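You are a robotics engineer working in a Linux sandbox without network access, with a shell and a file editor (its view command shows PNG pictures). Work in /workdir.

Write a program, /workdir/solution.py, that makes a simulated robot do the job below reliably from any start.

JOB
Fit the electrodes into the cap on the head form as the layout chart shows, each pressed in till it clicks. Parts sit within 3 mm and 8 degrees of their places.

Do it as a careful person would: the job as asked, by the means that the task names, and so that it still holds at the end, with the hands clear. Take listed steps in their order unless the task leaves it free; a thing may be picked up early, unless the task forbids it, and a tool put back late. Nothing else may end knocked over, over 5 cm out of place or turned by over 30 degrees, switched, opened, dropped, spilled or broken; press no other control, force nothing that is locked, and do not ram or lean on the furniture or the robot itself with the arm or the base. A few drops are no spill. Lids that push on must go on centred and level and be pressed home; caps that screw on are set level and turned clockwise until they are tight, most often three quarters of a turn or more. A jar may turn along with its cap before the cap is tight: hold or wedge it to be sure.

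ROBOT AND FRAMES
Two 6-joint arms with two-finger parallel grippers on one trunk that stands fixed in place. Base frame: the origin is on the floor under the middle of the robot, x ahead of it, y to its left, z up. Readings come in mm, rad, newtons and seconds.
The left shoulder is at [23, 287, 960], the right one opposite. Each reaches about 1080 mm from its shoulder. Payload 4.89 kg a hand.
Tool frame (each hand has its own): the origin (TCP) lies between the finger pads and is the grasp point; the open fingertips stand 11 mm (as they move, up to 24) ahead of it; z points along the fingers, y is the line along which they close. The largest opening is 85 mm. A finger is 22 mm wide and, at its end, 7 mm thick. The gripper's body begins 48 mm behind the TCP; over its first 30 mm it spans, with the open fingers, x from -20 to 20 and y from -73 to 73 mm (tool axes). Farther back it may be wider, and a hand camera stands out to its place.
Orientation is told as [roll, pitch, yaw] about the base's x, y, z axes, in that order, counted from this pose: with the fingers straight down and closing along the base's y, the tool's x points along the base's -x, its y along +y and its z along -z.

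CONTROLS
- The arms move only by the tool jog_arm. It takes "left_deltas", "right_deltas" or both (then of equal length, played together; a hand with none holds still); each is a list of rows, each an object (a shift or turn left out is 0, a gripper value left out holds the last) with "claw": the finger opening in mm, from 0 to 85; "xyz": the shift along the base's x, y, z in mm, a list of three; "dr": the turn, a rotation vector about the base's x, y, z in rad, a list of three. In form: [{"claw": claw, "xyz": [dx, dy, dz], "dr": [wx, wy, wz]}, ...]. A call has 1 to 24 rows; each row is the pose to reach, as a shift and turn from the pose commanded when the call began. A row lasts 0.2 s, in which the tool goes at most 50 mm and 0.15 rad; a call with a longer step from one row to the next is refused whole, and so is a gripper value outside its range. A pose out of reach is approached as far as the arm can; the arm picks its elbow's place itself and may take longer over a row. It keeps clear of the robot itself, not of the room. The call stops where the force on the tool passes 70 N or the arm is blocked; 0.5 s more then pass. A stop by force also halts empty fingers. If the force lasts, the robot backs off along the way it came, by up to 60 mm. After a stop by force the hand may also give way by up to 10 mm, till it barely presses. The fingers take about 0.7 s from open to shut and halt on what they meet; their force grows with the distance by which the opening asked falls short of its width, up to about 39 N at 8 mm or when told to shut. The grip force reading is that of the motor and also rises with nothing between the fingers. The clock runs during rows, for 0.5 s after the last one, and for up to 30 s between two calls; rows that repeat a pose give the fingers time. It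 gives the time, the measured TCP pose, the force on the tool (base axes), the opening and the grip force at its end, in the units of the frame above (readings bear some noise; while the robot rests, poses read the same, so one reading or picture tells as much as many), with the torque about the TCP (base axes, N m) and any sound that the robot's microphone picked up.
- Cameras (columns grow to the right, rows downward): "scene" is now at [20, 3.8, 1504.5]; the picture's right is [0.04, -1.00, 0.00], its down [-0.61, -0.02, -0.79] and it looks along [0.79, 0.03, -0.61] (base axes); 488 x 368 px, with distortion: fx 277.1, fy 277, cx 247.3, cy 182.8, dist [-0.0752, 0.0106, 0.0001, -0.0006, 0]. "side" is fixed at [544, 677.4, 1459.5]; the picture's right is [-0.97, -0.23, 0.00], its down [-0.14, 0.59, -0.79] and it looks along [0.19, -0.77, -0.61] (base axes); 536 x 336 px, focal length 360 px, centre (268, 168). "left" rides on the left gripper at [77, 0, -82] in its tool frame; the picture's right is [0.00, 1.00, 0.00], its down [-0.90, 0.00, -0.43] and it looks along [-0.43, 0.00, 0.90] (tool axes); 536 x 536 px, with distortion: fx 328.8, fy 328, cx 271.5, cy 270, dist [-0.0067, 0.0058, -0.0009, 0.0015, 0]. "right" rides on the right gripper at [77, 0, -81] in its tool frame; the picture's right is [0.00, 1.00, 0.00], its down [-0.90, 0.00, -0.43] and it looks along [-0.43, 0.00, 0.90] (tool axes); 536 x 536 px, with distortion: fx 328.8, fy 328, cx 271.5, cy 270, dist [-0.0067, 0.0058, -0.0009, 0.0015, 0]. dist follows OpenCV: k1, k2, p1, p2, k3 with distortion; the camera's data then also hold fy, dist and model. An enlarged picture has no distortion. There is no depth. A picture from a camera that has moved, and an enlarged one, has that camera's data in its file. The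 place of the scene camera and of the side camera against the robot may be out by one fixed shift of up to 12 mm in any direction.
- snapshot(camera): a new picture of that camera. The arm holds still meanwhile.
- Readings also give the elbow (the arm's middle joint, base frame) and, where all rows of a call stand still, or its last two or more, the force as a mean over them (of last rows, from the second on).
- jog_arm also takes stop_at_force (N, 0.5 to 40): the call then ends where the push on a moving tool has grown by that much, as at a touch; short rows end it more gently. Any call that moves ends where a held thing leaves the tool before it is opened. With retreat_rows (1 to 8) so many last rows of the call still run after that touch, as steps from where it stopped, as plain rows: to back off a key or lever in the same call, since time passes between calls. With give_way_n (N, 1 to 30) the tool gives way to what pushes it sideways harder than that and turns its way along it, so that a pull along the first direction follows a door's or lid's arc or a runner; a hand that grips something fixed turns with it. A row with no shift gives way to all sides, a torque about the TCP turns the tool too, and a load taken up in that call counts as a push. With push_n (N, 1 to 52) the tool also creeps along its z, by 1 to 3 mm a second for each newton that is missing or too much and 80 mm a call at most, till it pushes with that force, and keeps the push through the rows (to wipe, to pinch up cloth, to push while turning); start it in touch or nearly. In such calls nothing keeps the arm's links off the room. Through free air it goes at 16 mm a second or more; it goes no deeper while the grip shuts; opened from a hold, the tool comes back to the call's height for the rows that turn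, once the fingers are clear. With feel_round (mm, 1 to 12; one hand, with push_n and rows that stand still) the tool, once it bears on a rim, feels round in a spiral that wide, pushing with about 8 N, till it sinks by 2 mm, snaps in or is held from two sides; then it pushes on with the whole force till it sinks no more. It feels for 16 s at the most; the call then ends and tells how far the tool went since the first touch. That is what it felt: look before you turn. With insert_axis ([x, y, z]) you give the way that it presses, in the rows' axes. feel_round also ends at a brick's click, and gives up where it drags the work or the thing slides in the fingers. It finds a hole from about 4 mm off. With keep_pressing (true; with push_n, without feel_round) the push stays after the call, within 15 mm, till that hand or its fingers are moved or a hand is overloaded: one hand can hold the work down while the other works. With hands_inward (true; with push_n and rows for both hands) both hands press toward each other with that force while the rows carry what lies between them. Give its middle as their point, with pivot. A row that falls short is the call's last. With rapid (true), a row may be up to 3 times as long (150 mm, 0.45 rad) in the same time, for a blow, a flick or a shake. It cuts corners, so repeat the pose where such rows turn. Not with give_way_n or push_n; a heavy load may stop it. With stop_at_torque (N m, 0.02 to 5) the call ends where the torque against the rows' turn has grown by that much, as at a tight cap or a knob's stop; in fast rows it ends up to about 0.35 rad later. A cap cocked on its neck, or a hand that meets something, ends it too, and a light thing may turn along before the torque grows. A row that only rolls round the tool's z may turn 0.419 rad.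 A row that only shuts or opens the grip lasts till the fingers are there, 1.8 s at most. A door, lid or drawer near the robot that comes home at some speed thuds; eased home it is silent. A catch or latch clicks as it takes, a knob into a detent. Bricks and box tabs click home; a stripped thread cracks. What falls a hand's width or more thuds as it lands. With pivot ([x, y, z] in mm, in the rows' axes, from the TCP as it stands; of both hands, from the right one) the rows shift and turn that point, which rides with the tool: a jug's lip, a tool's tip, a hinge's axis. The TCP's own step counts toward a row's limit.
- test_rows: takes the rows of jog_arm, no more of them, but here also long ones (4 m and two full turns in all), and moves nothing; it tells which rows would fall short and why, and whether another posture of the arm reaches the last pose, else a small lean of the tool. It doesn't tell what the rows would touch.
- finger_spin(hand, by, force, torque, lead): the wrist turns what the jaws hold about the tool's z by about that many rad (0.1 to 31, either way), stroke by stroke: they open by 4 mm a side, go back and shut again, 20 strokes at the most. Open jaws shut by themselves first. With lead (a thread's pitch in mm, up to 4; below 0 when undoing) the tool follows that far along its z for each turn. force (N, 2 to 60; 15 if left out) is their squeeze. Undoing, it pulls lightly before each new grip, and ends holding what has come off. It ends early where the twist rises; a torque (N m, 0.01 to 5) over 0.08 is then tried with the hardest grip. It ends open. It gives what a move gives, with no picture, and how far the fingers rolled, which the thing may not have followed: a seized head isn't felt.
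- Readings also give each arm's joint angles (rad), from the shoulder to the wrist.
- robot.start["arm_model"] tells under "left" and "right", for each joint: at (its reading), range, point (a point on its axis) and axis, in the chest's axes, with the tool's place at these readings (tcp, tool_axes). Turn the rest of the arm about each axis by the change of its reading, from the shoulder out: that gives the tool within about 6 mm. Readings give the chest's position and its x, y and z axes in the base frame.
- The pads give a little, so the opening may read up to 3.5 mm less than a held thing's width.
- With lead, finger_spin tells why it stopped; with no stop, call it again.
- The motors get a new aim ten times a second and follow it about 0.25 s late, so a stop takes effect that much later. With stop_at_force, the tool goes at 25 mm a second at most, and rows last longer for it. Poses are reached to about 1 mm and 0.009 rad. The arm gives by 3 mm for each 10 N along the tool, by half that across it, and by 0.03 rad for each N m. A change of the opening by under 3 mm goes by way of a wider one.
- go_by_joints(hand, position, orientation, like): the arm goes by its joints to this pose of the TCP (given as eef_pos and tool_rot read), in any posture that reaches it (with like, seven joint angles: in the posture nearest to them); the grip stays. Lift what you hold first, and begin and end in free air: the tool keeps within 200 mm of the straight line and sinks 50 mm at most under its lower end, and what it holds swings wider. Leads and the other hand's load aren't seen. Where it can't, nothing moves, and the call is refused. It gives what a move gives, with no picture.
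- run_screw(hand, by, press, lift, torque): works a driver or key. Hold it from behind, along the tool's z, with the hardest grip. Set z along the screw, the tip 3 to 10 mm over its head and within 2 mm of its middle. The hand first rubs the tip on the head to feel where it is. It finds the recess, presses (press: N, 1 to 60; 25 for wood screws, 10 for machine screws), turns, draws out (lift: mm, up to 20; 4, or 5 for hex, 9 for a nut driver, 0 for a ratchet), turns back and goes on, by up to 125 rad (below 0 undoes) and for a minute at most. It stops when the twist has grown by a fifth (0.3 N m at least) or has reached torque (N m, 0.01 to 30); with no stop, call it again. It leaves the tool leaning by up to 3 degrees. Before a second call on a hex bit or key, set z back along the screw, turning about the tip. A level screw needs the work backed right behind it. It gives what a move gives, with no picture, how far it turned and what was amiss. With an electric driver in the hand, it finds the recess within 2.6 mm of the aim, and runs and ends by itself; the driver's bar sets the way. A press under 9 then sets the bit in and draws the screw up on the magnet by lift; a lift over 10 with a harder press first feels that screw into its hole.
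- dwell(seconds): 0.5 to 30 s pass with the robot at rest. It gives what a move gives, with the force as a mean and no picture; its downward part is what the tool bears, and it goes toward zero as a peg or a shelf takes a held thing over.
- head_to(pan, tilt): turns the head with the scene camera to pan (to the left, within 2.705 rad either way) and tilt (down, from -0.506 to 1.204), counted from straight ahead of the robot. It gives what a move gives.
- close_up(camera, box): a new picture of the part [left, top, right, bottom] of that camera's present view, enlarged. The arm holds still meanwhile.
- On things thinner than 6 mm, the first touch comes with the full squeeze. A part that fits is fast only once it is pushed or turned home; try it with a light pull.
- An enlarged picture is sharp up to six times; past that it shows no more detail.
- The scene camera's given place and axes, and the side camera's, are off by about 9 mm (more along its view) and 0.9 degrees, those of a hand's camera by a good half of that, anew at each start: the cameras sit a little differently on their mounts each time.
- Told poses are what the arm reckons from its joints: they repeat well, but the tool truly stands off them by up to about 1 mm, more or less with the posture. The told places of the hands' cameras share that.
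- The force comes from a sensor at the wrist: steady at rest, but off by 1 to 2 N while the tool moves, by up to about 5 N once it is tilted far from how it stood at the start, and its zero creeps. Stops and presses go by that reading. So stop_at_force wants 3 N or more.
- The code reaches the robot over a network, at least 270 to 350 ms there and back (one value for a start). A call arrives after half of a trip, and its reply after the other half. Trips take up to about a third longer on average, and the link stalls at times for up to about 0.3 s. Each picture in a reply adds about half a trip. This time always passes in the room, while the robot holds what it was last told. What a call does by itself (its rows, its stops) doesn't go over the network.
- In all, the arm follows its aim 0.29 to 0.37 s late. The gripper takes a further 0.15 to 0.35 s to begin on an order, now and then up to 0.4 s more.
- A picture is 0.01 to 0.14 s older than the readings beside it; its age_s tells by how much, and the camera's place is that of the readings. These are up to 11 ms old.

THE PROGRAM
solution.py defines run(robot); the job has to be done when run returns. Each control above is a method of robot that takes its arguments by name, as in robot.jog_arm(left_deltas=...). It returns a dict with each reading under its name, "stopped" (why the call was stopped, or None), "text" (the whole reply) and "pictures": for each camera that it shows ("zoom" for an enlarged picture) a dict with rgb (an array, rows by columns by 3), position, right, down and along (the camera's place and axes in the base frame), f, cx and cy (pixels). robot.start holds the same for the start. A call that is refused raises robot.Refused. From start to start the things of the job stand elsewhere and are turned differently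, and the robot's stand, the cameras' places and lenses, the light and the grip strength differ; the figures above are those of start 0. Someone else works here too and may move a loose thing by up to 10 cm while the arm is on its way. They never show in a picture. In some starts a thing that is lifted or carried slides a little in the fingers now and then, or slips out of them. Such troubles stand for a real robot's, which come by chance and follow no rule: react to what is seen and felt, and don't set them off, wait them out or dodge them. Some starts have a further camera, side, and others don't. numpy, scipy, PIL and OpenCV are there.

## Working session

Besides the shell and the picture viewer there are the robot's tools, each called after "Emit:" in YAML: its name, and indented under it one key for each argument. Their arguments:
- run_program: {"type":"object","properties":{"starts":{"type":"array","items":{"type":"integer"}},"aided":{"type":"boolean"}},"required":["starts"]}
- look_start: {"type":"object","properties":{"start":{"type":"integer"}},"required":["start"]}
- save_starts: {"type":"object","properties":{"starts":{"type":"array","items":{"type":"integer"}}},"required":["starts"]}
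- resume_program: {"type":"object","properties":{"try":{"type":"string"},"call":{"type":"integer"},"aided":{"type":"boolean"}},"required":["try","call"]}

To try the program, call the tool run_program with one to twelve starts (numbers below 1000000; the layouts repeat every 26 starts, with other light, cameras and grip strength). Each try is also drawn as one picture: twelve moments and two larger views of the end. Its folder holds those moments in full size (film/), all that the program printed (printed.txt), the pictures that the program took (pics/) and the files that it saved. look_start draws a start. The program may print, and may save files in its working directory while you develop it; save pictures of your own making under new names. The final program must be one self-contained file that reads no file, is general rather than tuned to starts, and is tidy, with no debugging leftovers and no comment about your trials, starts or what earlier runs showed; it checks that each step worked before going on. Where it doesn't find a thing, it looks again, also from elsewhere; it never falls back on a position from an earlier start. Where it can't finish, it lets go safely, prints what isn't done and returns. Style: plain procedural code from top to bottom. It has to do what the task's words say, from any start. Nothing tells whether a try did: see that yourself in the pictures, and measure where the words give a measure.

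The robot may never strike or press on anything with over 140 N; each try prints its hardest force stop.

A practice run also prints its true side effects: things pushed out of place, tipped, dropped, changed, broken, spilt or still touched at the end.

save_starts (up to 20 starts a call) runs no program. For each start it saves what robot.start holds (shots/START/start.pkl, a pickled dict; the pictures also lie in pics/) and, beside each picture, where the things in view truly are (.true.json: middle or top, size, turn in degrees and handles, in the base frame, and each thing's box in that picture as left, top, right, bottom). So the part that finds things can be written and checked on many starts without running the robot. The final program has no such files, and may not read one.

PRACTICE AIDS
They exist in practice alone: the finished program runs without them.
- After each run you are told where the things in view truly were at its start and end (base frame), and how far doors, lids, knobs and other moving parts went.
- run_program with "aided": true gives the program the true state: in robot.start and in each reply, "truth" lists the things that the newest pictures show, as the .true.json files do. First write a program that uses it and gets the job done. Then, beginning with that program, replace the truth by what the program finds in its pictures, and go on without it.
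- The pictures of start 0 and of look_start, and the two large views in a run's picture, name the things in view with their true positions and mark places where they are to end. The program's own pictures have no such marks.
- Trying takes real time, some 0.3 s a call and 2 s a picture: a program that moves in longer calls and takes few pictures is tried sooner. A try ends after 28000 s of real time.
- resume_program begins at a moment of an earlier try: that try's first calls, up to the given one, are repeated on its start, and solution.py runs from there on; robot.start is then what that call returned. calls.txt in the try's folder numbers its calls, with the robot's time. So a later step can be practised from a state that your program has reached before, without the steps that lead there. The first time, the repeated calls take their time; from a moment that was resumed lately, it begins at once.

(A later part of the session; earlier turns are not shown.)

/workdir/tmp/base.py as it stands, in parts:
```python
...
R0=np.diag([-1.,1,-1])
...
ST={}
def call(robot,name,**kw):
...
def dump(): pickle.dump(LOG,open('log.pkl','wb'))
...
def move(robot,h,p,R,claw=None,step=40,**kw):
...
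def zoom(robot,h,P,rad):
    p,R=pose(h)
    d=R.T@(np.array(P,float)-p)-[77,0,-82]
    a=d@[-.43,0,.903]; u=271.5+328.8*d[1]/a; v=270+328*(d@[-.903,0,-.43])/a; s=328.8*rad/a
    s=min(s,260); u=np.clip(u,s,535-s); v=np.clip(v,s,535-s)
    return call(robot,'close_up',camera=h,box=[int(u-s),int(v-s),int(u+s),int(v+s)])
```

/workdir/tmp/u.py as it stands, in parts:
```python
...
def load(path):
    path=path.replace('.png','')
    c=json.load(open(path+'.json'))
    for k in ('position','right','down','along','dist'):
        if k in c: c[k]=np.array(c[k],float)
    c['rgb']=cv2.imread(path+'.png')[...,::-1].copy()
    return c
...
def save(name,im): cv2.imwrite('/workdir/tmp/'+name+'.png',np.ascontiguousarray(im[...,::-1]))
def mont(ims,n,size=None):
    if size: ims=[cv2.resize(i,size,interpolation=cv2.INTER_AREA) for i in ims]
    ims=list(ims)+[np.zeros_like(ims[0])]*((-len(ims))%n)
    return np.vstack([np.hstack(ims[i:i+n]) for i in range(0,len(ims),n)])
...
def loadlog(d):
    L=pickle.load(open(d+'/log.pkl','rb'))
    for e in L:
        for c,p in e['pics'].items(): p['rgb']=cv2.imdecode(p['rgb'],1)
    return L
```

View /workdir/tmp/a.png

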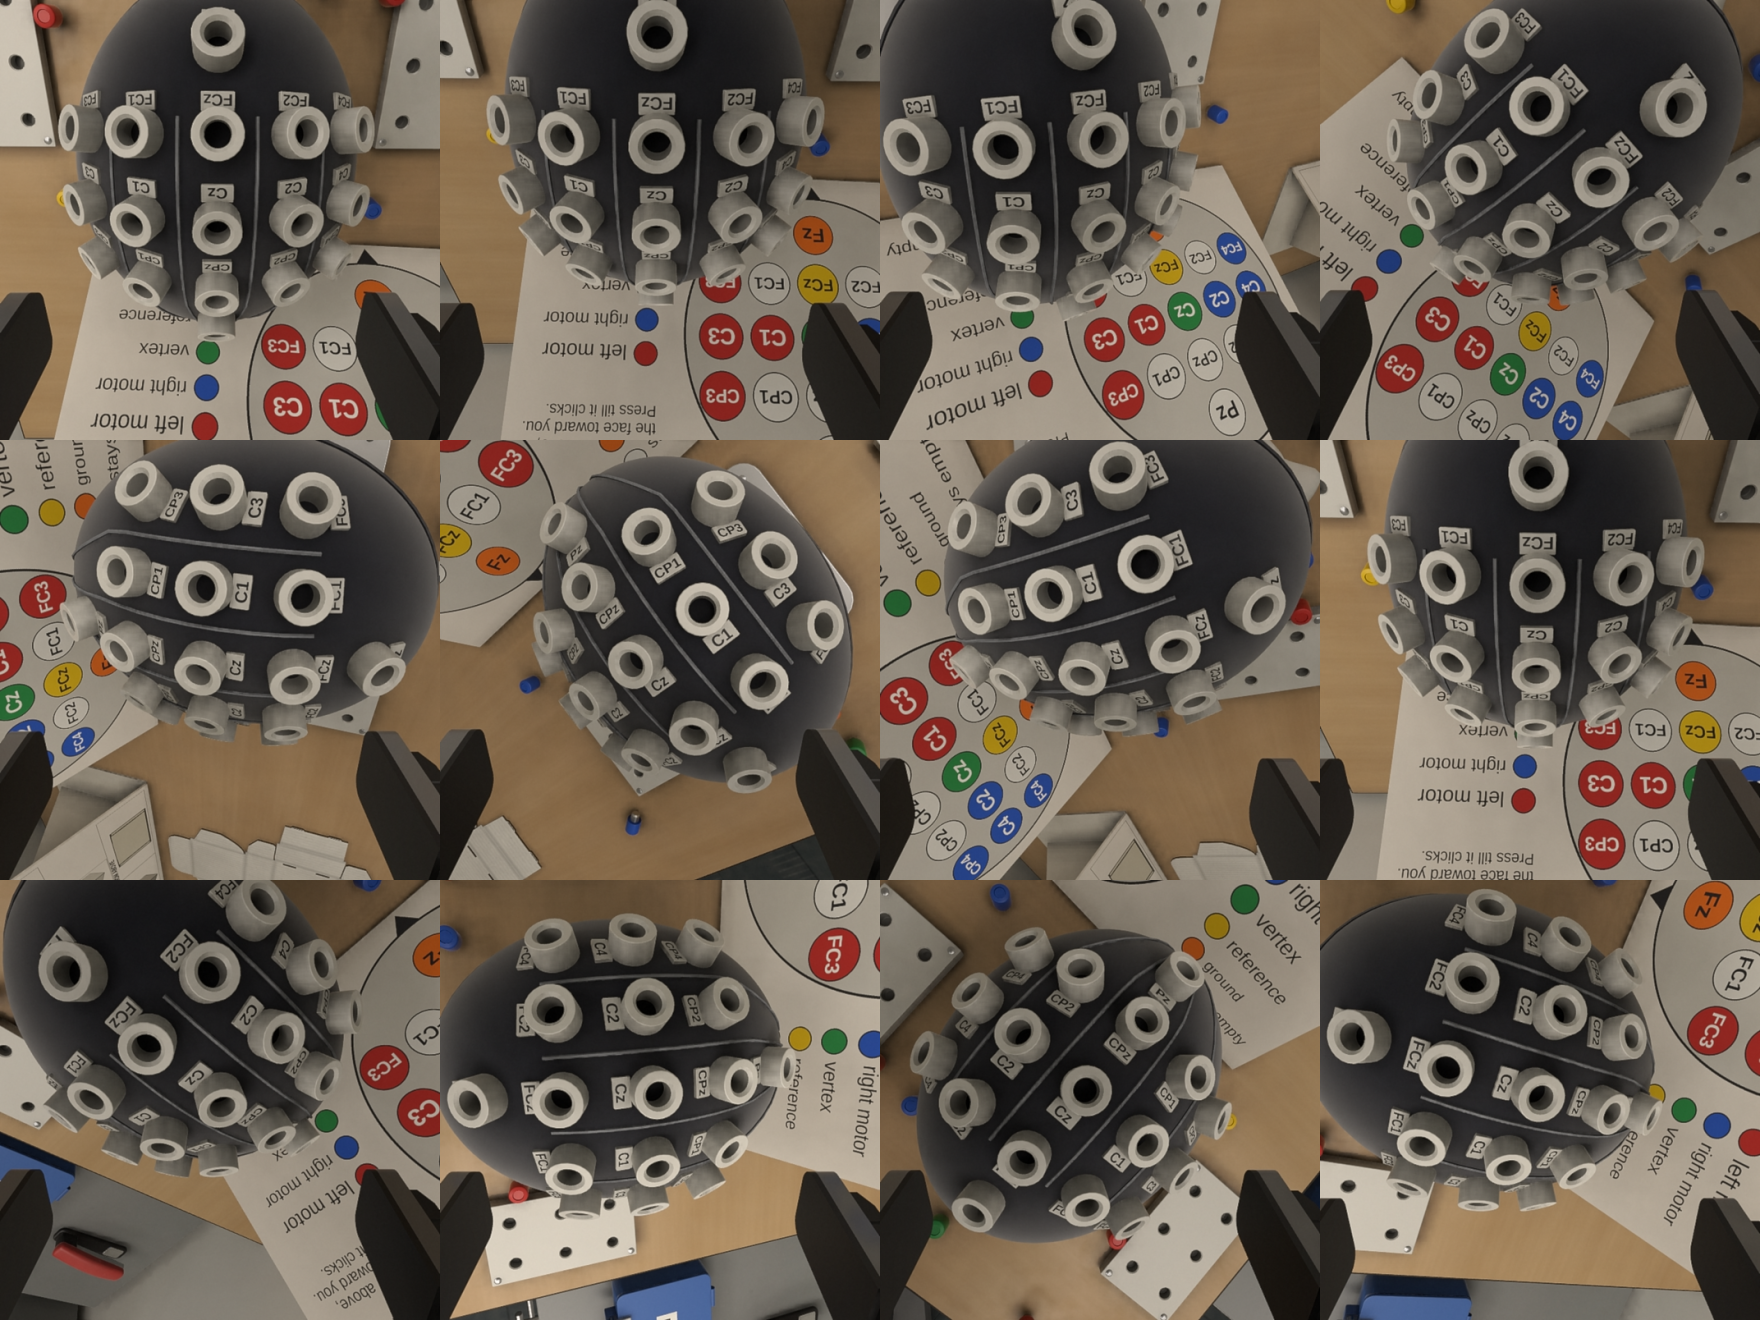

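View /workdir/tmp/b.png

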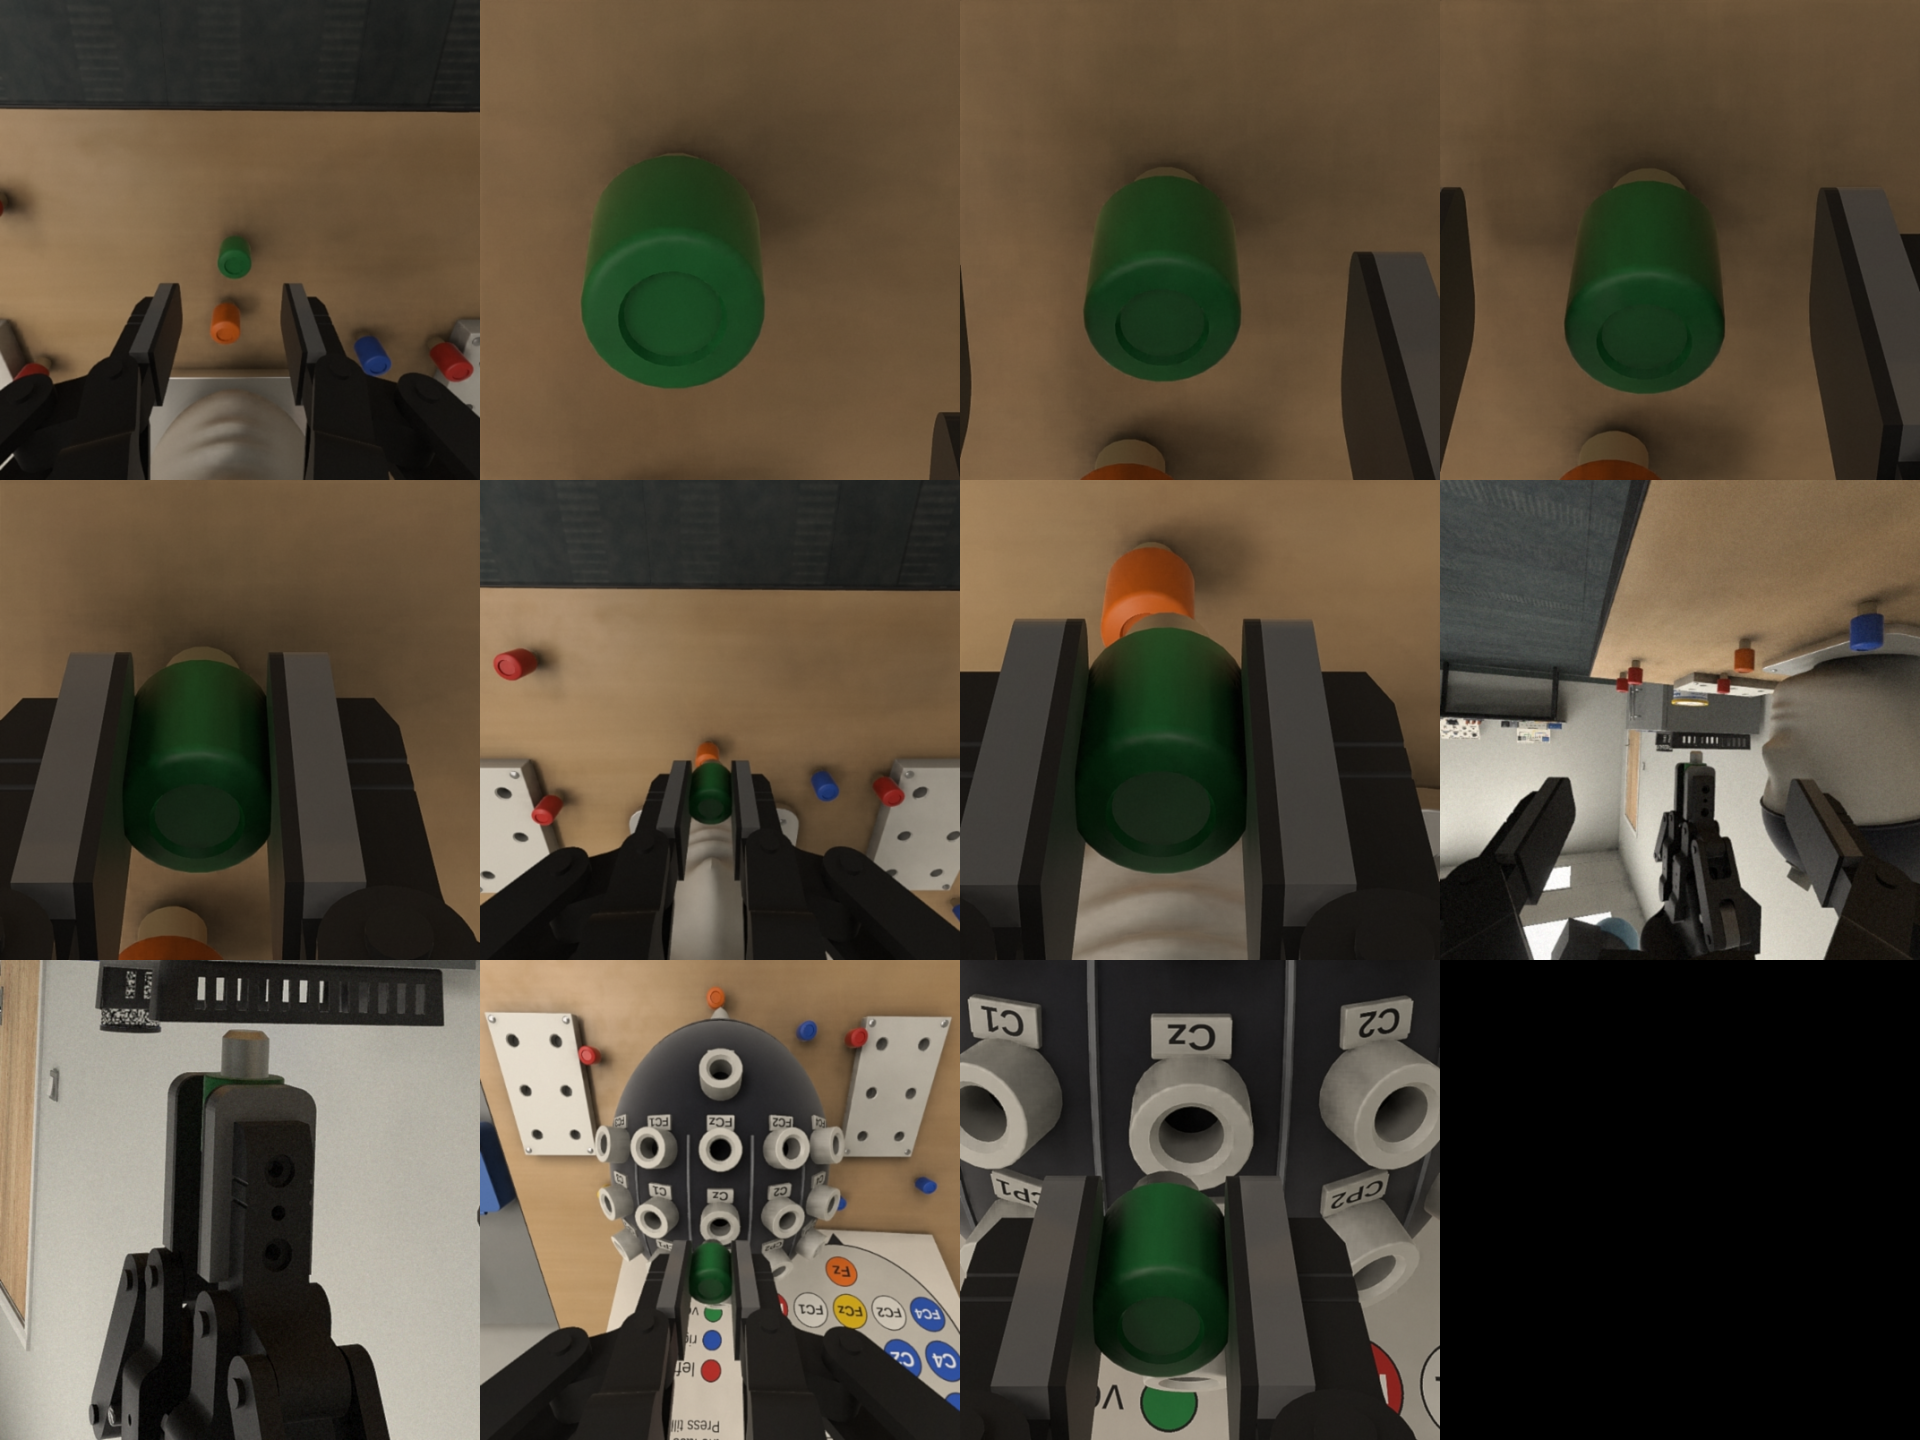

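```bash
cd /workdir; cat > tmp/fit1.py <<'E'
import sys; sys.path.insert(0,'tmp')
from u import *
from scipy.spatial.transform import Rotation as Rot
from scipy.optimize import least_squares
from scipy import ndimage as ni
L=loadlog('runs/005_start0')
V=[]
for i,e in enumerate(L[:58]):
    if 'zoom' in e['pics']:
        p=e['pics']['zoom']; p['hand']=e['args']['camera']; p['R']=np.array([p['right'],p['down'],p['along']]).T
        p['R']=Rot.from_matrix(p['R']).as_matrix()
        p['g']=p['rgb'].astype(np.float32).mean(2); p['last']=e['last']; V.append(p)
half={'Fz':(-72,0,-21.5,-35,0),'FCz':(-38.4,0,-6,-17,0),'Cz':(0,0,0,0,0),'CPz':(38,0,-6,17,0),'Pz':(72,0,-22,35,0),
'FC2':(-36,34,-13,-17,24),'C2':(0.5,34,-7.3,0,24),'CP2':(36,34,-13,17,24),'FC4':(-32,62.7,-34,-17,48),'C4':(2,62.4,-29,0,48),'CP4':(33,62,-34,17,48)}
S={}
for k,v in half.items():
    S[k]=v
    if v[1]: S[k[:-1]+str(int(k[-1])-1)]=(v[0],-v[1],v[2],v[3],-v[4])
names=list(S)
H=np.array([S[k] for k in names],float); H[:,:3]+=[823.3,-33.2,962]
def nrm(H):
    a,b=np.radians(H[:,3]),np.radians(H[:,4])
    return np.c_[np.sin(a),np.cos(a)*np.sin(b),np.cos(a)*np.cos(b)]
def cam(p,m):
    return p['position']+p['R']@m[:3], p['R']@Rot.from_rotvec(m[3:]/100).as_matrix()
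def proj(p,m,P):
    o,R=cam(p,m); d=(P-o)@R
    return d[...,:2]/d[...,2:]*p['f']+[p['cx'],p['cy']]
def circ(c,n,r,dz,t):
    a=np.cross(n,[1,0,0]);a/=np.linalg.norm(a,axis=-1,keepdims=True);b=np.cross(n,a)
    return c-n*np.asarray(dz)[...,None]+np.asarray(r)[...,None]*(a*np.cos(t)[...,None]+b*np.sin(t)[...,None])
T=np.arange(36)*np.pi/18
M={'left':np.zeros(6),'right':np.zeros(6)}
def tmatch(p,c,n,rad):
    m=M[p['hand']]
    f=lambda r,dz: proj(p,m,circ(c,n,r,dz,T))
    c2=proj(p,m,c); top=f(10.5,0); bot=f(10.5,11); w=int(np.abs(np.r_[top,bot]-c2).max()+5)
    o=np.round(c2).astype(int)-w
    tpl=np.full((2*w+1,2*w+1),.1,np.float32)
    def fill(im,q,v): cv2.fillConvexPoly(im,cv2.convexHull(np.round((q-o)*16).astype(np.int32)),v,8,4)
    fill(tpl,np.r_[top,bot],.55);fill(tpl,top,.9);fill(tpl,f(5.2,1.5),.25)
    mask=cv2.dilate((tpl>.2).astype(np.uint8),np.ones((9,9)))
    g=cv2.copyMakeBorder(p['g'],200,200,200,200,cv2.BORDER_REPLICATE)
    if c2.min()<30 or c2.max()>506: return None
    win=g[o[1]+200-rad:o[1]+200+2*w+1+rad,o[0]+200-rad:o[0]+200+2*w+1+rad]
    r=cv2.matchTemplate(win,tpl,cv2.TM_CCOEFF_NORMED,mask=mask.astype(np.float32))
    _,s,_,l=cv2.minMaxLoc(r)
    return c2+np.array(l)-rad,s
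for it,rad in enumerate((28,14)):
    N=nrm(H);obs=[]
    for vi,p in enumerate(V):
        for j in range(17):
            d=p['position']-H[j,:3]
            if d@N[j]/np.linalg.norm(d)>.5:
                r=tmatch(p,H[j,:3],N[j],rad)
                if r and r[1]>.6: obs.append((vi,j,*r[0],r[1]))
    obs=np.array(obs)
    def res(x):
        mm={'left':x[:6],'right':x[6:12]};P=x[12:].reshape(17,3);out=[]
        for vi,p in enumerate(V):
            o=obs[obs[:,0]==vi]; out.append((proj(p,mm[p['hand']],P[o[:,1].astype(int)])-o[:,2:4]).ravel())
        return np.r_[np.concatenate(out),(P-H[:,:3]).ravel()*.05]
    s=least_squares(res,np.r_[M['left'],M['right'],H[:,:3].ravel()],loss='soft_l1')
    M={'left':s.x[:6],'right':s.x[6:12]};H[:,:3]=s.x[12:].reshape(17,3)
    print(len(obs),np.median(np.abs(s.fun)),np.median(obs[:,4]),M)
G=np.array([10.5,7,5.2,1.5])
def edges(p,c,n,G,rng):
    m=M[p['hand']];out=[]
    o,_=cam(p,m)
    gs=cv2.GaussianBlur(p['g'],(0,0),.8)
    for kind,(r,dz,sg) in enumerate([(G[0],0,-1),(G[2],G[3],1)]):
        P=circ(c,n,r,dz,T);q=proj(p,m,P);tg=proj(p,m,circ(c,n,r,dz,T+.01))-q
        nn=np.c_[tg[:,1],-tg[:,0]];nn/=np.linalg.norm(nn,axis=1)[:,None]
        nn*=np.sign(((q-q.mean(0))*nn).sum(1))[:,None]
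        s=np.arange(-rng,rng+.01,.25)
        pts=q[:,None]+nn[:,None]*s[:,None]
        pr=ni.map_coordinates(gs,[pts[...,1],pts[...,0]],order=3 if 0 else 1,mode='nearest')
        d=sg*(pr[:,4:]-pr[:,:-4]);k=d.argmax(1);ss=s[2:-2]
        rad=(P-(c-n*dz));far=(rad@(o-c))/r/np.linalg.norm(o-c)
        for i in range(36):
            if 0<k[i]<len(ss)-1 and d[i,k[i]]>10 and q[i].min()>5 and q[i].max()<530:
                w=np.maximum(d[i]-.6*d[i,k[i]],0)*(np.abs(np.arange(len(ss))-k[i])<7)
                e=q[i]+nn[i]*(w@ss)/w.sum()
                out.append((kind,T[i],*e,*nn[i],d[i,k[i]],far[i]))
    return out
D=np.zeros((len(V),3))
for rng in (7,5,4,3):
    N=nrm(H);E=[]
    for vi,p in enumerate(V):
        for j in range(17):
            d=p['position']-H[j,:3]
            if d@N[j]/np.linalg.norm(d)>.5: E+=[(vi,j,*e) for e in edges(p,H[j,:3],N[j],G,rng)]
    E=np.array(E)
    E=E[(E[:,2]==1)|(E[:,9]<0.05)]
    idx=[np.where(E[:,0]==vi)[0] for vi in range(len(V))];J=E[:,1].astype(int);K=E[:,2]==1
    def res(x):
        mm={'left':x[:6],'right':x[6:12]};g=x[12:16];HH=x[16:101].reshape(17,5);N=nrm(HH);dd=x[101:].reshape(-1,3)
        P=circ(HH[J,:3],N[J],np.where(K,g[2],g[0]),np.where(K,g[3],0),E[:,3])
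        out=np.zeros(len(E))
        for vi,p in enumerate(V):
            i=idx[vi]; out[i]=((proj(p,mm[p['hand']],P[i]-dd[vi])-E[i,4:6])*E[i,6:8]).sum(1)
        return np.r_[out,dd.ravel()*2,(g[1]-7)]
    s=least_squares(res,np.r_[M['left'],M['right'],G,H.ravel(),D.ravel()],loss='soft_l1',f_scale=.5,max_nfev=15)
    x=s.x;M={'left':x[:6],'right':x[6:12]};G=x[12:16];H=x[16:101].reshape(17,5);D=x[101:].reshape(-1,3)
    print(len(E),np.median(np.abs(s.fun)).round(3),G.round(2),M['left'].round(2),M['right'].round(2))
print(D.round(2).tolist())
c=H[names.index('Cz'),:3].copy();print(c)
for k,h,n in zip(names,H,nrm(H)): print(k,(h[:3]-c).round(2),h[3:].round(1),n.round(3))
pickle.dump((names,H,G,M,D),open('tmp/fit1.pkl','wb'))
ims=[]
for vi in (0,4,5,17):
    p=V[vi];im=cv2.resize(p['rgb'],None,fx=1.5,fy=1.5);N=nrm(H)
    for j in range(17):
        for r,dz in ((G[0],0),(G[2],G[3]),(G[0],12)):
            for q in proj(p,M[p['hand']],circ(H[j,:3]-D[vi],N[j],r,dz,T)): cv2.circle(im,tuple(np.round((q+.5)*1.5-.5).astype(int)),0,(255,0,0) if dz<5 else (0,255,0),-1)
    ims.append(im)
save('a',mont(ims,2))
E
time python3 tmp/fit1.py
```

```text
215 0.6444920014184845 0.719389021396637 {'left': array([ 1.76252699,  0.37609934,  0.67669504, -0.56385621, -0.35851747,
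       -1.28210315]), 'right': array([ 2.91134848,  1.76467951,  8.77338291,  0.55202292,  1.42389805,
       -1.38428833])}
219 0.5933903609467848 0.7262141108512878 {'left': array([ 1.42659532,  0.69164067,  0.91246225, -0.31128139, -0.17478556,
       -0.66628916]), 'right': array([ 3.13337344,  2.2331179 ,  9.61091449,  0.89333089,  1.34669199,
       -0.74941537])}
12370 0.12 [9.82 7.   5.14 1.18] [ 1.28  0.44 -1.01 -0.38 -0.01 -0.51] [ 2.9   1.13  8.47  0.34  1.47 -0.17]
12392 0.102 [9.82 7.   5.15 1.19] [ 1.33  0.44 -1.14 -0.39 -0.03 -0.4 ] [ 2.95  1.1   8.4   0.33  1.44 -0.07]
12334 0.101 [9.82 7.   5.15 1.19] [ 1.32  0.46 -1.13 -0.37 -0.03 -0.41] [ 2.94  1.11  8.41  0.33  1.45 -0.07]
12250 0.099 [9.81 7.   5.15 1.19] [ 1.34  0.46 -1.13 -0.37 -0.04 -0.39] [ 2.96  1.08  8.4   0.32  1.44 -0.06]
[[-0.35, -0.26, -0.11], [-0.05, -0.14, -0.15], [-0.23, 0.26, 0.11], [-0.27, 0.08, 0.0], [-0.45, 0.13, -0.13], [-0.6, -0.11, -0.08], [-0.54, 0.09, -0.12], [-0.22, -0.21, -0.1], [-0.18, -0.6, 0.16], [-0.05, -0.48, -0.04], [-0.42, -0.53, 0.04], [-0.29, -0.3, -0.13], [-0.21, -0.21, -0.14], [-0.05, 0.16, -0.1], [0.4, 0.03, -0.15], [0.16, -0.25, -0.05], [0.51, -0.12, 0.09], [0.53, -0.03, 0.04], [0.63, 0.39, 0.23], [0.5, 0.07, 0.11], [0.06, 0.06, 0.06], [0.39, 0.44, 0.11], [0.34, 0.32, 0.05], [0.42, 0.45, 0.15], [0.19, 0.25, 0.14], [0.26, 0.15, 0.06]]
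[824.43483485 -30.29293935 953.43258963]
Fz [-72.16   0.16 -20.94] [-34.5  -0. ] [-0.566 -0.     0.824]
FCz [-38.45   0.1   -5.35] [-15.8   0.1] [-0.272  0.001  0.962]
Cz [0. 0. 0.] [-0.3 -0.2] [-0.005 -0.004  1.   ]
CPz [38.51 -0.06 -5.19] [16.6 -0.3] [ 0.285 -0.004  0.958]
Pz [-147628.13 -137749.51    5356.34] [ 55366.5 120137.6] [-0.959 -0.277 -0.061]
FC2 [-37.3   34.97 -12.22] [-15.8  23.8] [-0.273  0.388  0.88 ]
FC1 [-37.42 -34.77 -12.25] [-15.7 -23.7] [-0.271 -0.387  0.881]
C2 [ 0.11 35.62 -6.96] [ 0.2 22.7] [0.003 0.387 0.922]
C1 [ -0.05 -35.55  -6.97] [  0.  -22.6] [ 0.001 -0.385  0.923]
CP2 [ 37.53  34.84 -12.15] [16.  23.6] [0.276 0.384 0.881]
CP1 [ 37.34 -34.9  -12.14] [ 15.7 -23.8] [ 0.271 -0.388  0.881]
FC4 [-34.03  63.97 -31.76] [-14.8  48.4] [-0.256  0.723  0.642]
FC3 [-34.24 -63.71 -31.82] [-14.7 -48.1] [-0.254 -0.72   0.645]
C4 [  0.19  65.34 -26.78] [ 0.7 46.7] [0.013 0.728 0.685]
C3 [ -0.08 -65.21 -26.81] [  0.5 -46.6] [ 0.01  -0.727  0.687]
CP4 [ 34.47  63.87 -31.8 ] [15.5 48.7] [0.268 0.724 0.636]
CP3 [ 34.16 -63.88 -31.74] [ 15.  -48.8] [ 0.259 -0.727  0.636]
real	0m19.248s
user	0m24.593s
sys	0m0.394s
```

```bash
cd /workdir; cat tmp/base.py > solution.py; cat >> solution.py <<'E'
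def run(robot):
    ST['r']=robot.start
    try: main(robot)
    finally: dump()
def show(r,h='right'):
    extra=[l for l in r['text'].split('\n') if not l.startswith(('left','right_','chest','head','clock','right joints'))]
    print(r[h+'_eef_pos'],r[h+'_force'],r[h+'_grip_width'],extra,[k for k in r if not k.startswith(('left','right','chest','head'))] if extra else '')
def main(robot):
    show(move(robot,'right',[824,-30.5,995],R0))
    for z in (988,985,982,980,979,978,977,976,975,974,973,972):
        r=move(robot,'right',[824,-30.5,z],R0); show(r)
        if r['right_force'][2]>35: break
    zoom(robot,'right',[823,-33,957],35)
    show(move(robot,'right',[824,-30.5,980],R0))
    show(move(robot,'right',[824,-30.5,982],R0))
    show(move(robot,'right',[824,-30.5,984],R0))
    show(move(robot,'right',[824,-30.5,980],R0))
    show(move(robot,'right',[824,-30.5,980],R0,claw=28))
    show(move(robot,'right',[824,-30.5,1020],R0))
    zoom(robot,'right',[823,-33,957],35)
    for c in (85,60,40,28,17,0):
        move(robot,'right',[700,-30.5,1020],R0,claw=c); call(robot,'dwell',seconds=1)
        call(robot,'snapshot',camera='right')
    r=robot.test_rows(right_deltas=[{'xyz':[400,0,0]}]); print(r['text'], list(r))
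E
```

```text
(no output)
```

Emit:
resume_program:
  try: "runs/005_start0"
  call: 81

```text
start 0: the program ran to its end; ended at 188 s after 40 calls; force stops 0; side effects: none; picture: runs/006_start0/film.png
truly, at the start (base frame, mm): cap electrode middle [695.0, -34.0, 734.0], turned -45.0 degrees; cap electrode middle [900.0, -172.0, 734.0], turned 95.0 degrees; cap electrode middle [651.0, -29.0, 734.0], turned -134.0 degrees; cap electrode middle [745.0, -164.0, 734.0], turned 142.0 degrees; cap electrode middle [626.0, -155.0, 734.0], turned -22.0 degrees; cap electrode middle [727.0, 108.0, 734.0], turned -174.0 degrees; cap electrode middle [624.0, -233.0, 734.0], turned -8.0 degrees; cap electrode middle [911.0, 122.0, 734.0], turned 47.0 degrees; cap electrode middle [682.0, 238.0, 728.0], turned 36.0 degrees; cap electrode middle [888.0, 229.0, 734.0], turned -70.0 degrees; cap electrode middle [721.0, 57.0, 734.0], turned 142.0 degrees
truly, at the end (base frame, mm): cap electrode middle [695.0, -34.0, 734.0], turned -45.0 degrees; cap electrode middle [900.0, -172.0, 734.0], turned 95.0 degrees; cap electrode middle [825.0, -30.0, 958.0], turned -128.0 degrees; cap electrode middle [745.0, -164.0, 734.0], turned 142.0 degrees; cap electrode middle [626.0, -155.0, 734.0], turned -22.0 degrees; cap electrode middle [727.0, 108.0, 734.0], turned -174.0 degrees; cap electrode middle [624.0, -233.0, 734.0], turned -8.0 degrees; cap electrode middle [911.0, 122.0, 734.0], turned 47.0 degrees; cap electrode middle [682.0, 238.0, 728.0], turned 36.0 degrees; cap electrode middle [888.0, 229.0, 734.0], turned -70.0 degrees; cap electrode middle [721.0, 57.0, 734.0], turned 142.0 degrees; cap layout chart middle [1054.0, 56.0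, 853.0], turned -93.0 degrees
truly, parts that move: electrode box catch turns from 0 (shut) to 90 (open) degrees: 0 at the start, 0 to 0 on the way, 0 at the end; white mailer right inner wall turns from 90 (shut) to 0 (open) degrees: 0 at the start, 0 to 0 on the way, 0 at the end; white mailer right wall top turns from 90 (shut) to 0 (open) degrees: 0 at the start, 0 to 0 on the way, 0 at the end; white mailer right front ear turns from 90 (shut) to 0 (open) degrees: -0 at the start, -0 to -0 on the way, -0 at the end; white mailer right outer wall turns from 90 (shut) to 0 (open) degrees: -0 at the start, -0 to -0 on the way, -0 at the end
[823.9, -30.8, 995.3] [-0.4, 0.0, 0.0] 16.7 [] 
[824.1, -30.9, 987.8] [-0.1, -0.3, -0.7] 16.7 [] 
[824.0, -29.6, 984.6] [0.1, -1.1, -0.2] 16.7 [] 
[824.1, -30.1, 982.3] [-0.2, 2.8, 0.9] 16.7 [] 
[824.1, -29.9, 980.5] [1.0, 2.9, 1.6] 16.7 [] 
[824.0, -30.1, 979.6] [0.7, 4.6, 3.2] 16.7 [] 
[824.1, -29.4, 978.6] [0.7, 6.2, 4.1] 16.7 ['heard: snap'] ['stopped', 'text', 'clock', 'heard', 'pictures']
[824.0, -29.4, 978.6] [1.7, 9.9, 6.8] 16.7 [] 
[823.9, -29.5, 978.6] [2.2, 12.2, 10.4] 16.7 [] 
[823.8, -29.4, 978.6] [1.0, 13.8, 17.6] 16.7 [] 
[823.9, -29.4, 978.6] [0.8, 15.8, 23.1] 16.7 [] 
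[824.1, -29.6, 977.3] [0.8, 17.4, 30.8] 16.7 [] 
[824.2, -29.6, 977.2] [0.3, 19.3, 39.6] 16.7 [] 
[824.2, -29.6, 977.2] [3.5, 22.0, 34.0] 16.7 [] 
[824.3, -29.5, 977.2] [4.3, 23.8, 26.5] 16.7 [] 
[824.3, -29.5, 977.2] [5.6, 27.1, 15.7] 16.7 [] 
[823.8, -30.8, 977.3] [5.4, 28.3, 9.5] 16.7 ['heard: pop'] ['stopped', 'text', 'clock', 'heard', 'pictures']
[823.4, -37.1, 977.0] [1.4, 12.6, 7.0] 30.4 ['heard: snap'] ['stopped', 'text', 'clock', 'heard', 'pictures']
[823.7, -35.5, 1016.3] [0.0, -0.2, -0.5] 28.5 ['heard: pop'] ['stopped', 'text', 'clock', 'heard', 'pictures']
right hand would fall short: row 1 (row 1: joint 3 at its end (1 is at the shoulder); short by 262.0 mm and 0.0 rad; no clear posture reaches the last pose from here) ['stopped', 'text', 'right hand would fall short', 'pictures']
```

```bash
cd /workdir; grep -h -o '"name": "cap layout chart[^}]*' shots/13/pics/*.true.json | head -1; cat > tmp/geo.py <<'E'
import sys; sys.path.insert(0,'tmp')
from u import *
from scipy.spatial.transform import Rotation as Rot
from scipy.optimize import least_squares
names,H,G,M,D=pickle.load(open('tmp/fit1.pkl','rb'))
L=loadlog('runs/005_start0')
def fix(p,h):
    p=dict(p);R=Rot.from_matrix(np.array([p['right'],p['down'],p['along']]).T).as_matrix();m=M[h]
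    p['position']=p['position']+R@m[:3];R=R@Rot.from_rotvec(m[3:]/100).as_matrix();p['right'],p['down'],p['along']=R.T;return p
def proj(p,P):
    d=(P-p['position'])@np.array([p['right'],p['down'],p['along']]).T
    K=np.array([[p['f'],0,p['cx']],[0,p.get('fy',p['f']),p['cy']],[0,0,1]])
    return cv2.projectPoints(d.reshape(-1,3),np.zeros(3),np.zeros(3),K,np.array(p.get('dist',np.zeros(5)),float))[0].reshape(*P.shape[:-1],2)
def ortho(p,o,a,b,W,Hh):
    g=np.mgrid[:Hh,:W].astype(float);P=o+g[1][...,None]*a+g[0][...,None]*b
    return cv2.remap(p['rgb'],proj(p,P).astype(np.float32),None,1)
if __name__=='__main__':
    keep=[i for i,n in enumerate(names) if n!='Pz'];c=H[names.index('Cz'),:3];P=H[keep,:3]-c
    a,b=np.radians(H[keep,3]),np.radians(H[keep,4]);N=np.c_[np.sin(a),np.cos(a)*np.sin(b),np.cos(a)*np.cos(b)]
    for h in (8,10,12,14):
        def res(x):
            S=P-h*N-[0,0,-h-x[2]];g=S/x**2;n=g/np.linalg.norm(g,axis=1)[:,None]
            return np.r_[(np.linalg.norm(S/x,axis=1)-1)*80,(n-N).ravel()*20]
        s=least_squares(res,[97,76,72]);print(h,s.x,s.cost)
    P4='runs/004_start0/pics/'
    a=fix(load(P4+'007_right'),'right');b=fix(load(P4+'010_right'),'right');l=fix(load(P4+'017_left'),'left');l0=fix(load(P4+'000_left'),'left')
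    l0['rgb']=pickle.load(open('shots/0/start.pkl','rb'))['pictures']['left']['rgb']
    ims=[]
    for z in (732,736,740):
        ims.append((ortho(a,np.array([860,200,z]),np.array([0,-.3,0]),np.array([-.3,0,0]),400,560)*.5+.5*ortho(l,np.array([860,200,z]),np.array([0,-.3,0]),np.array([-.3,0,0]),400,560)).astype(np.uint8))
    sc=load(P4+'004_zoom')
    y=np.radians(-3);lean=np.radians(30)
    for lean in np.radians([30]):
        rt=np.array([np.sin(y),-np.cos(y),0]);bk=np.array([np.cos(y),np.sin(y),0]);up=bk*np.sin(lean)+np.array([0,0,np.cos(lean)])
        o=np.array([1054,56,853])-rt*250+up*175
        row=np.hstack([ortho(p,o,rt*.8,-up*.8,625,440) for p in (sc,l0)])
    top=np.zeros((560,1250,3),np.uint8);top[:,:1200]=np.hstack(ims)
    save('a',np.vstack([top,row]))
E
python3 tmp/geo.py
```

```text
"name": "cap layout chart", "centre": [846.0, -30.0, 853.0], "size": [420.0, 193.0, 265.0], "yaw": -137.0, "tilt": 0, "foot_top_z": [720.0, 985.0], "box": [-1, 275, 115, 459]
8 [97.38013281 78.17688302 69.55514283] 0.32252578870396775
10 [95.35138406 76.20152123 67.62795021] 0.33799929471389206
12 [93.3218685  74.22731127 65.70404105] 0.35480473221586184
14 [91.29157361 72.25433697 63.78364553] 0.37311628204642827
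```

View /workdir/tmp/a.png

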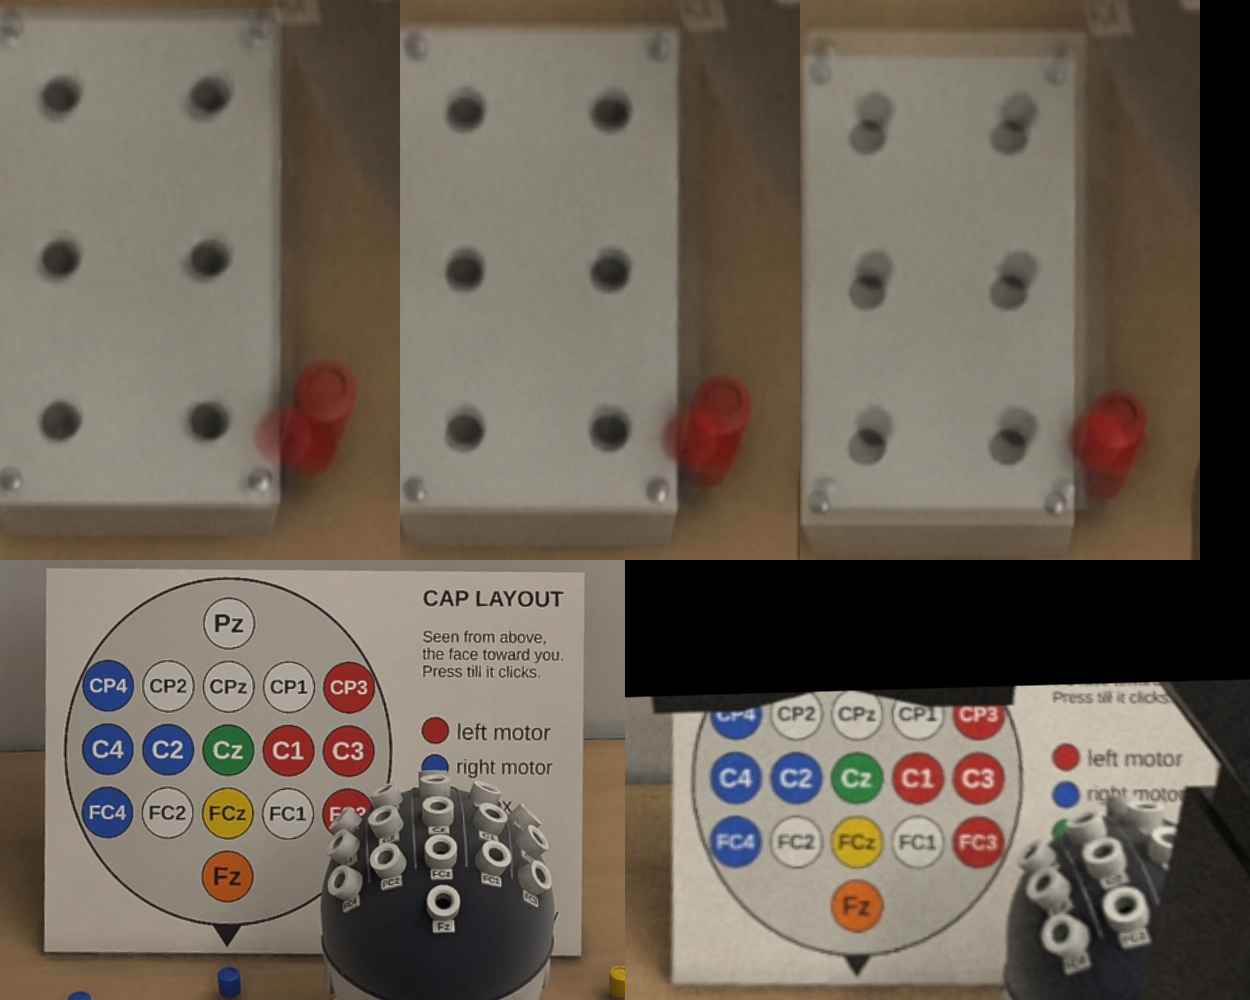

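```bash
cd /workdir; cat > tmp/col.py <<'E'
import sys; sys.path.insert(0,'tmp')
from u import *
from scipy.spatial.transform import Rotation as Rot
A={'left':[],'right':[]};pts=[];ims=[]
for s in range(26):
    d=pickle.load(open(f'shots/{s}/start.pkl','rb'))
    for h in A:
        p=d['pictures'][h];R=Rot.from_euler('xyz',d[h+'_tool_rot']).as_matrix()@np.diag([-1,1,-1])
        A[h].append(np.r_[R.T@(p['position']-d[h+'_eef_pos']),R.T@p['along'],R.T@p['right'],p['f']])
        if h=='right' and s<24: ims.append(p['rgb'])
for h in A: print(np.mean(A[h],0).round(4),np.std(A[h],0).round(4))
save('a',mont(ims,6,(300,300)))
L=loadlog('runs/005_start0');B=[]
for e in L:
    for p in e['pics'].values():
        h=e['args']['camera']; r=e['last']; R=Rot.from_euler('xyz',r[h+'_tool_rot']).as_matrix()@np.diag([-1,1,-1])
        B.append(np.r_[R.T@(p['position']-r[h+'_eef_pos']),R.T@p['along'],R.T@p['right']])
print(np.mean(B,0).round(4),np.std(B,0).round(4))
E
python3 tmp/col.py
```

```text
[ 7.70822e+01  9.65000e-02 -8.15947e+01 -4.30300e-01 -2.00000e-04
  9.02700e-01  1.00000e-04  1.00000e+00  3.00000e-04  3.28800e+02] [9.091e-01 8.098e-01 1.698e-01 1.100e-03 9.000e-04 5.000e-04 1.000e-03
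 0.000e+00 1.100e-03 0.000e+00]
[ 7.69628e+01  1.24000e-02 -8.13625e+01 -4.30300e-01  1.00000e-04
  9.02700e-01  3.00000e-04  1.00000e+00  1.00000e-04  3.28800e+02] [6.468e-01 5.840e-01 5.769e-01 9.000e-04 8.000e-04 4.000e-04 1.000e-03
 0.000e+00 8.000e-04 0.000e+00]
[ 7.71259e+01 -4.18500e-01 -8.16457e+01 -4.30500e-01  1.00000e-04
  9.02600e-01  5.00000e-04  1.00000e+00  2.00000e-04] [3.889e-01 4.985e-01 1.718e-01 7.000e-04 7.000e-04 3.000e-04 8.000e-04
 0.000e+00 7.000e-04]
```

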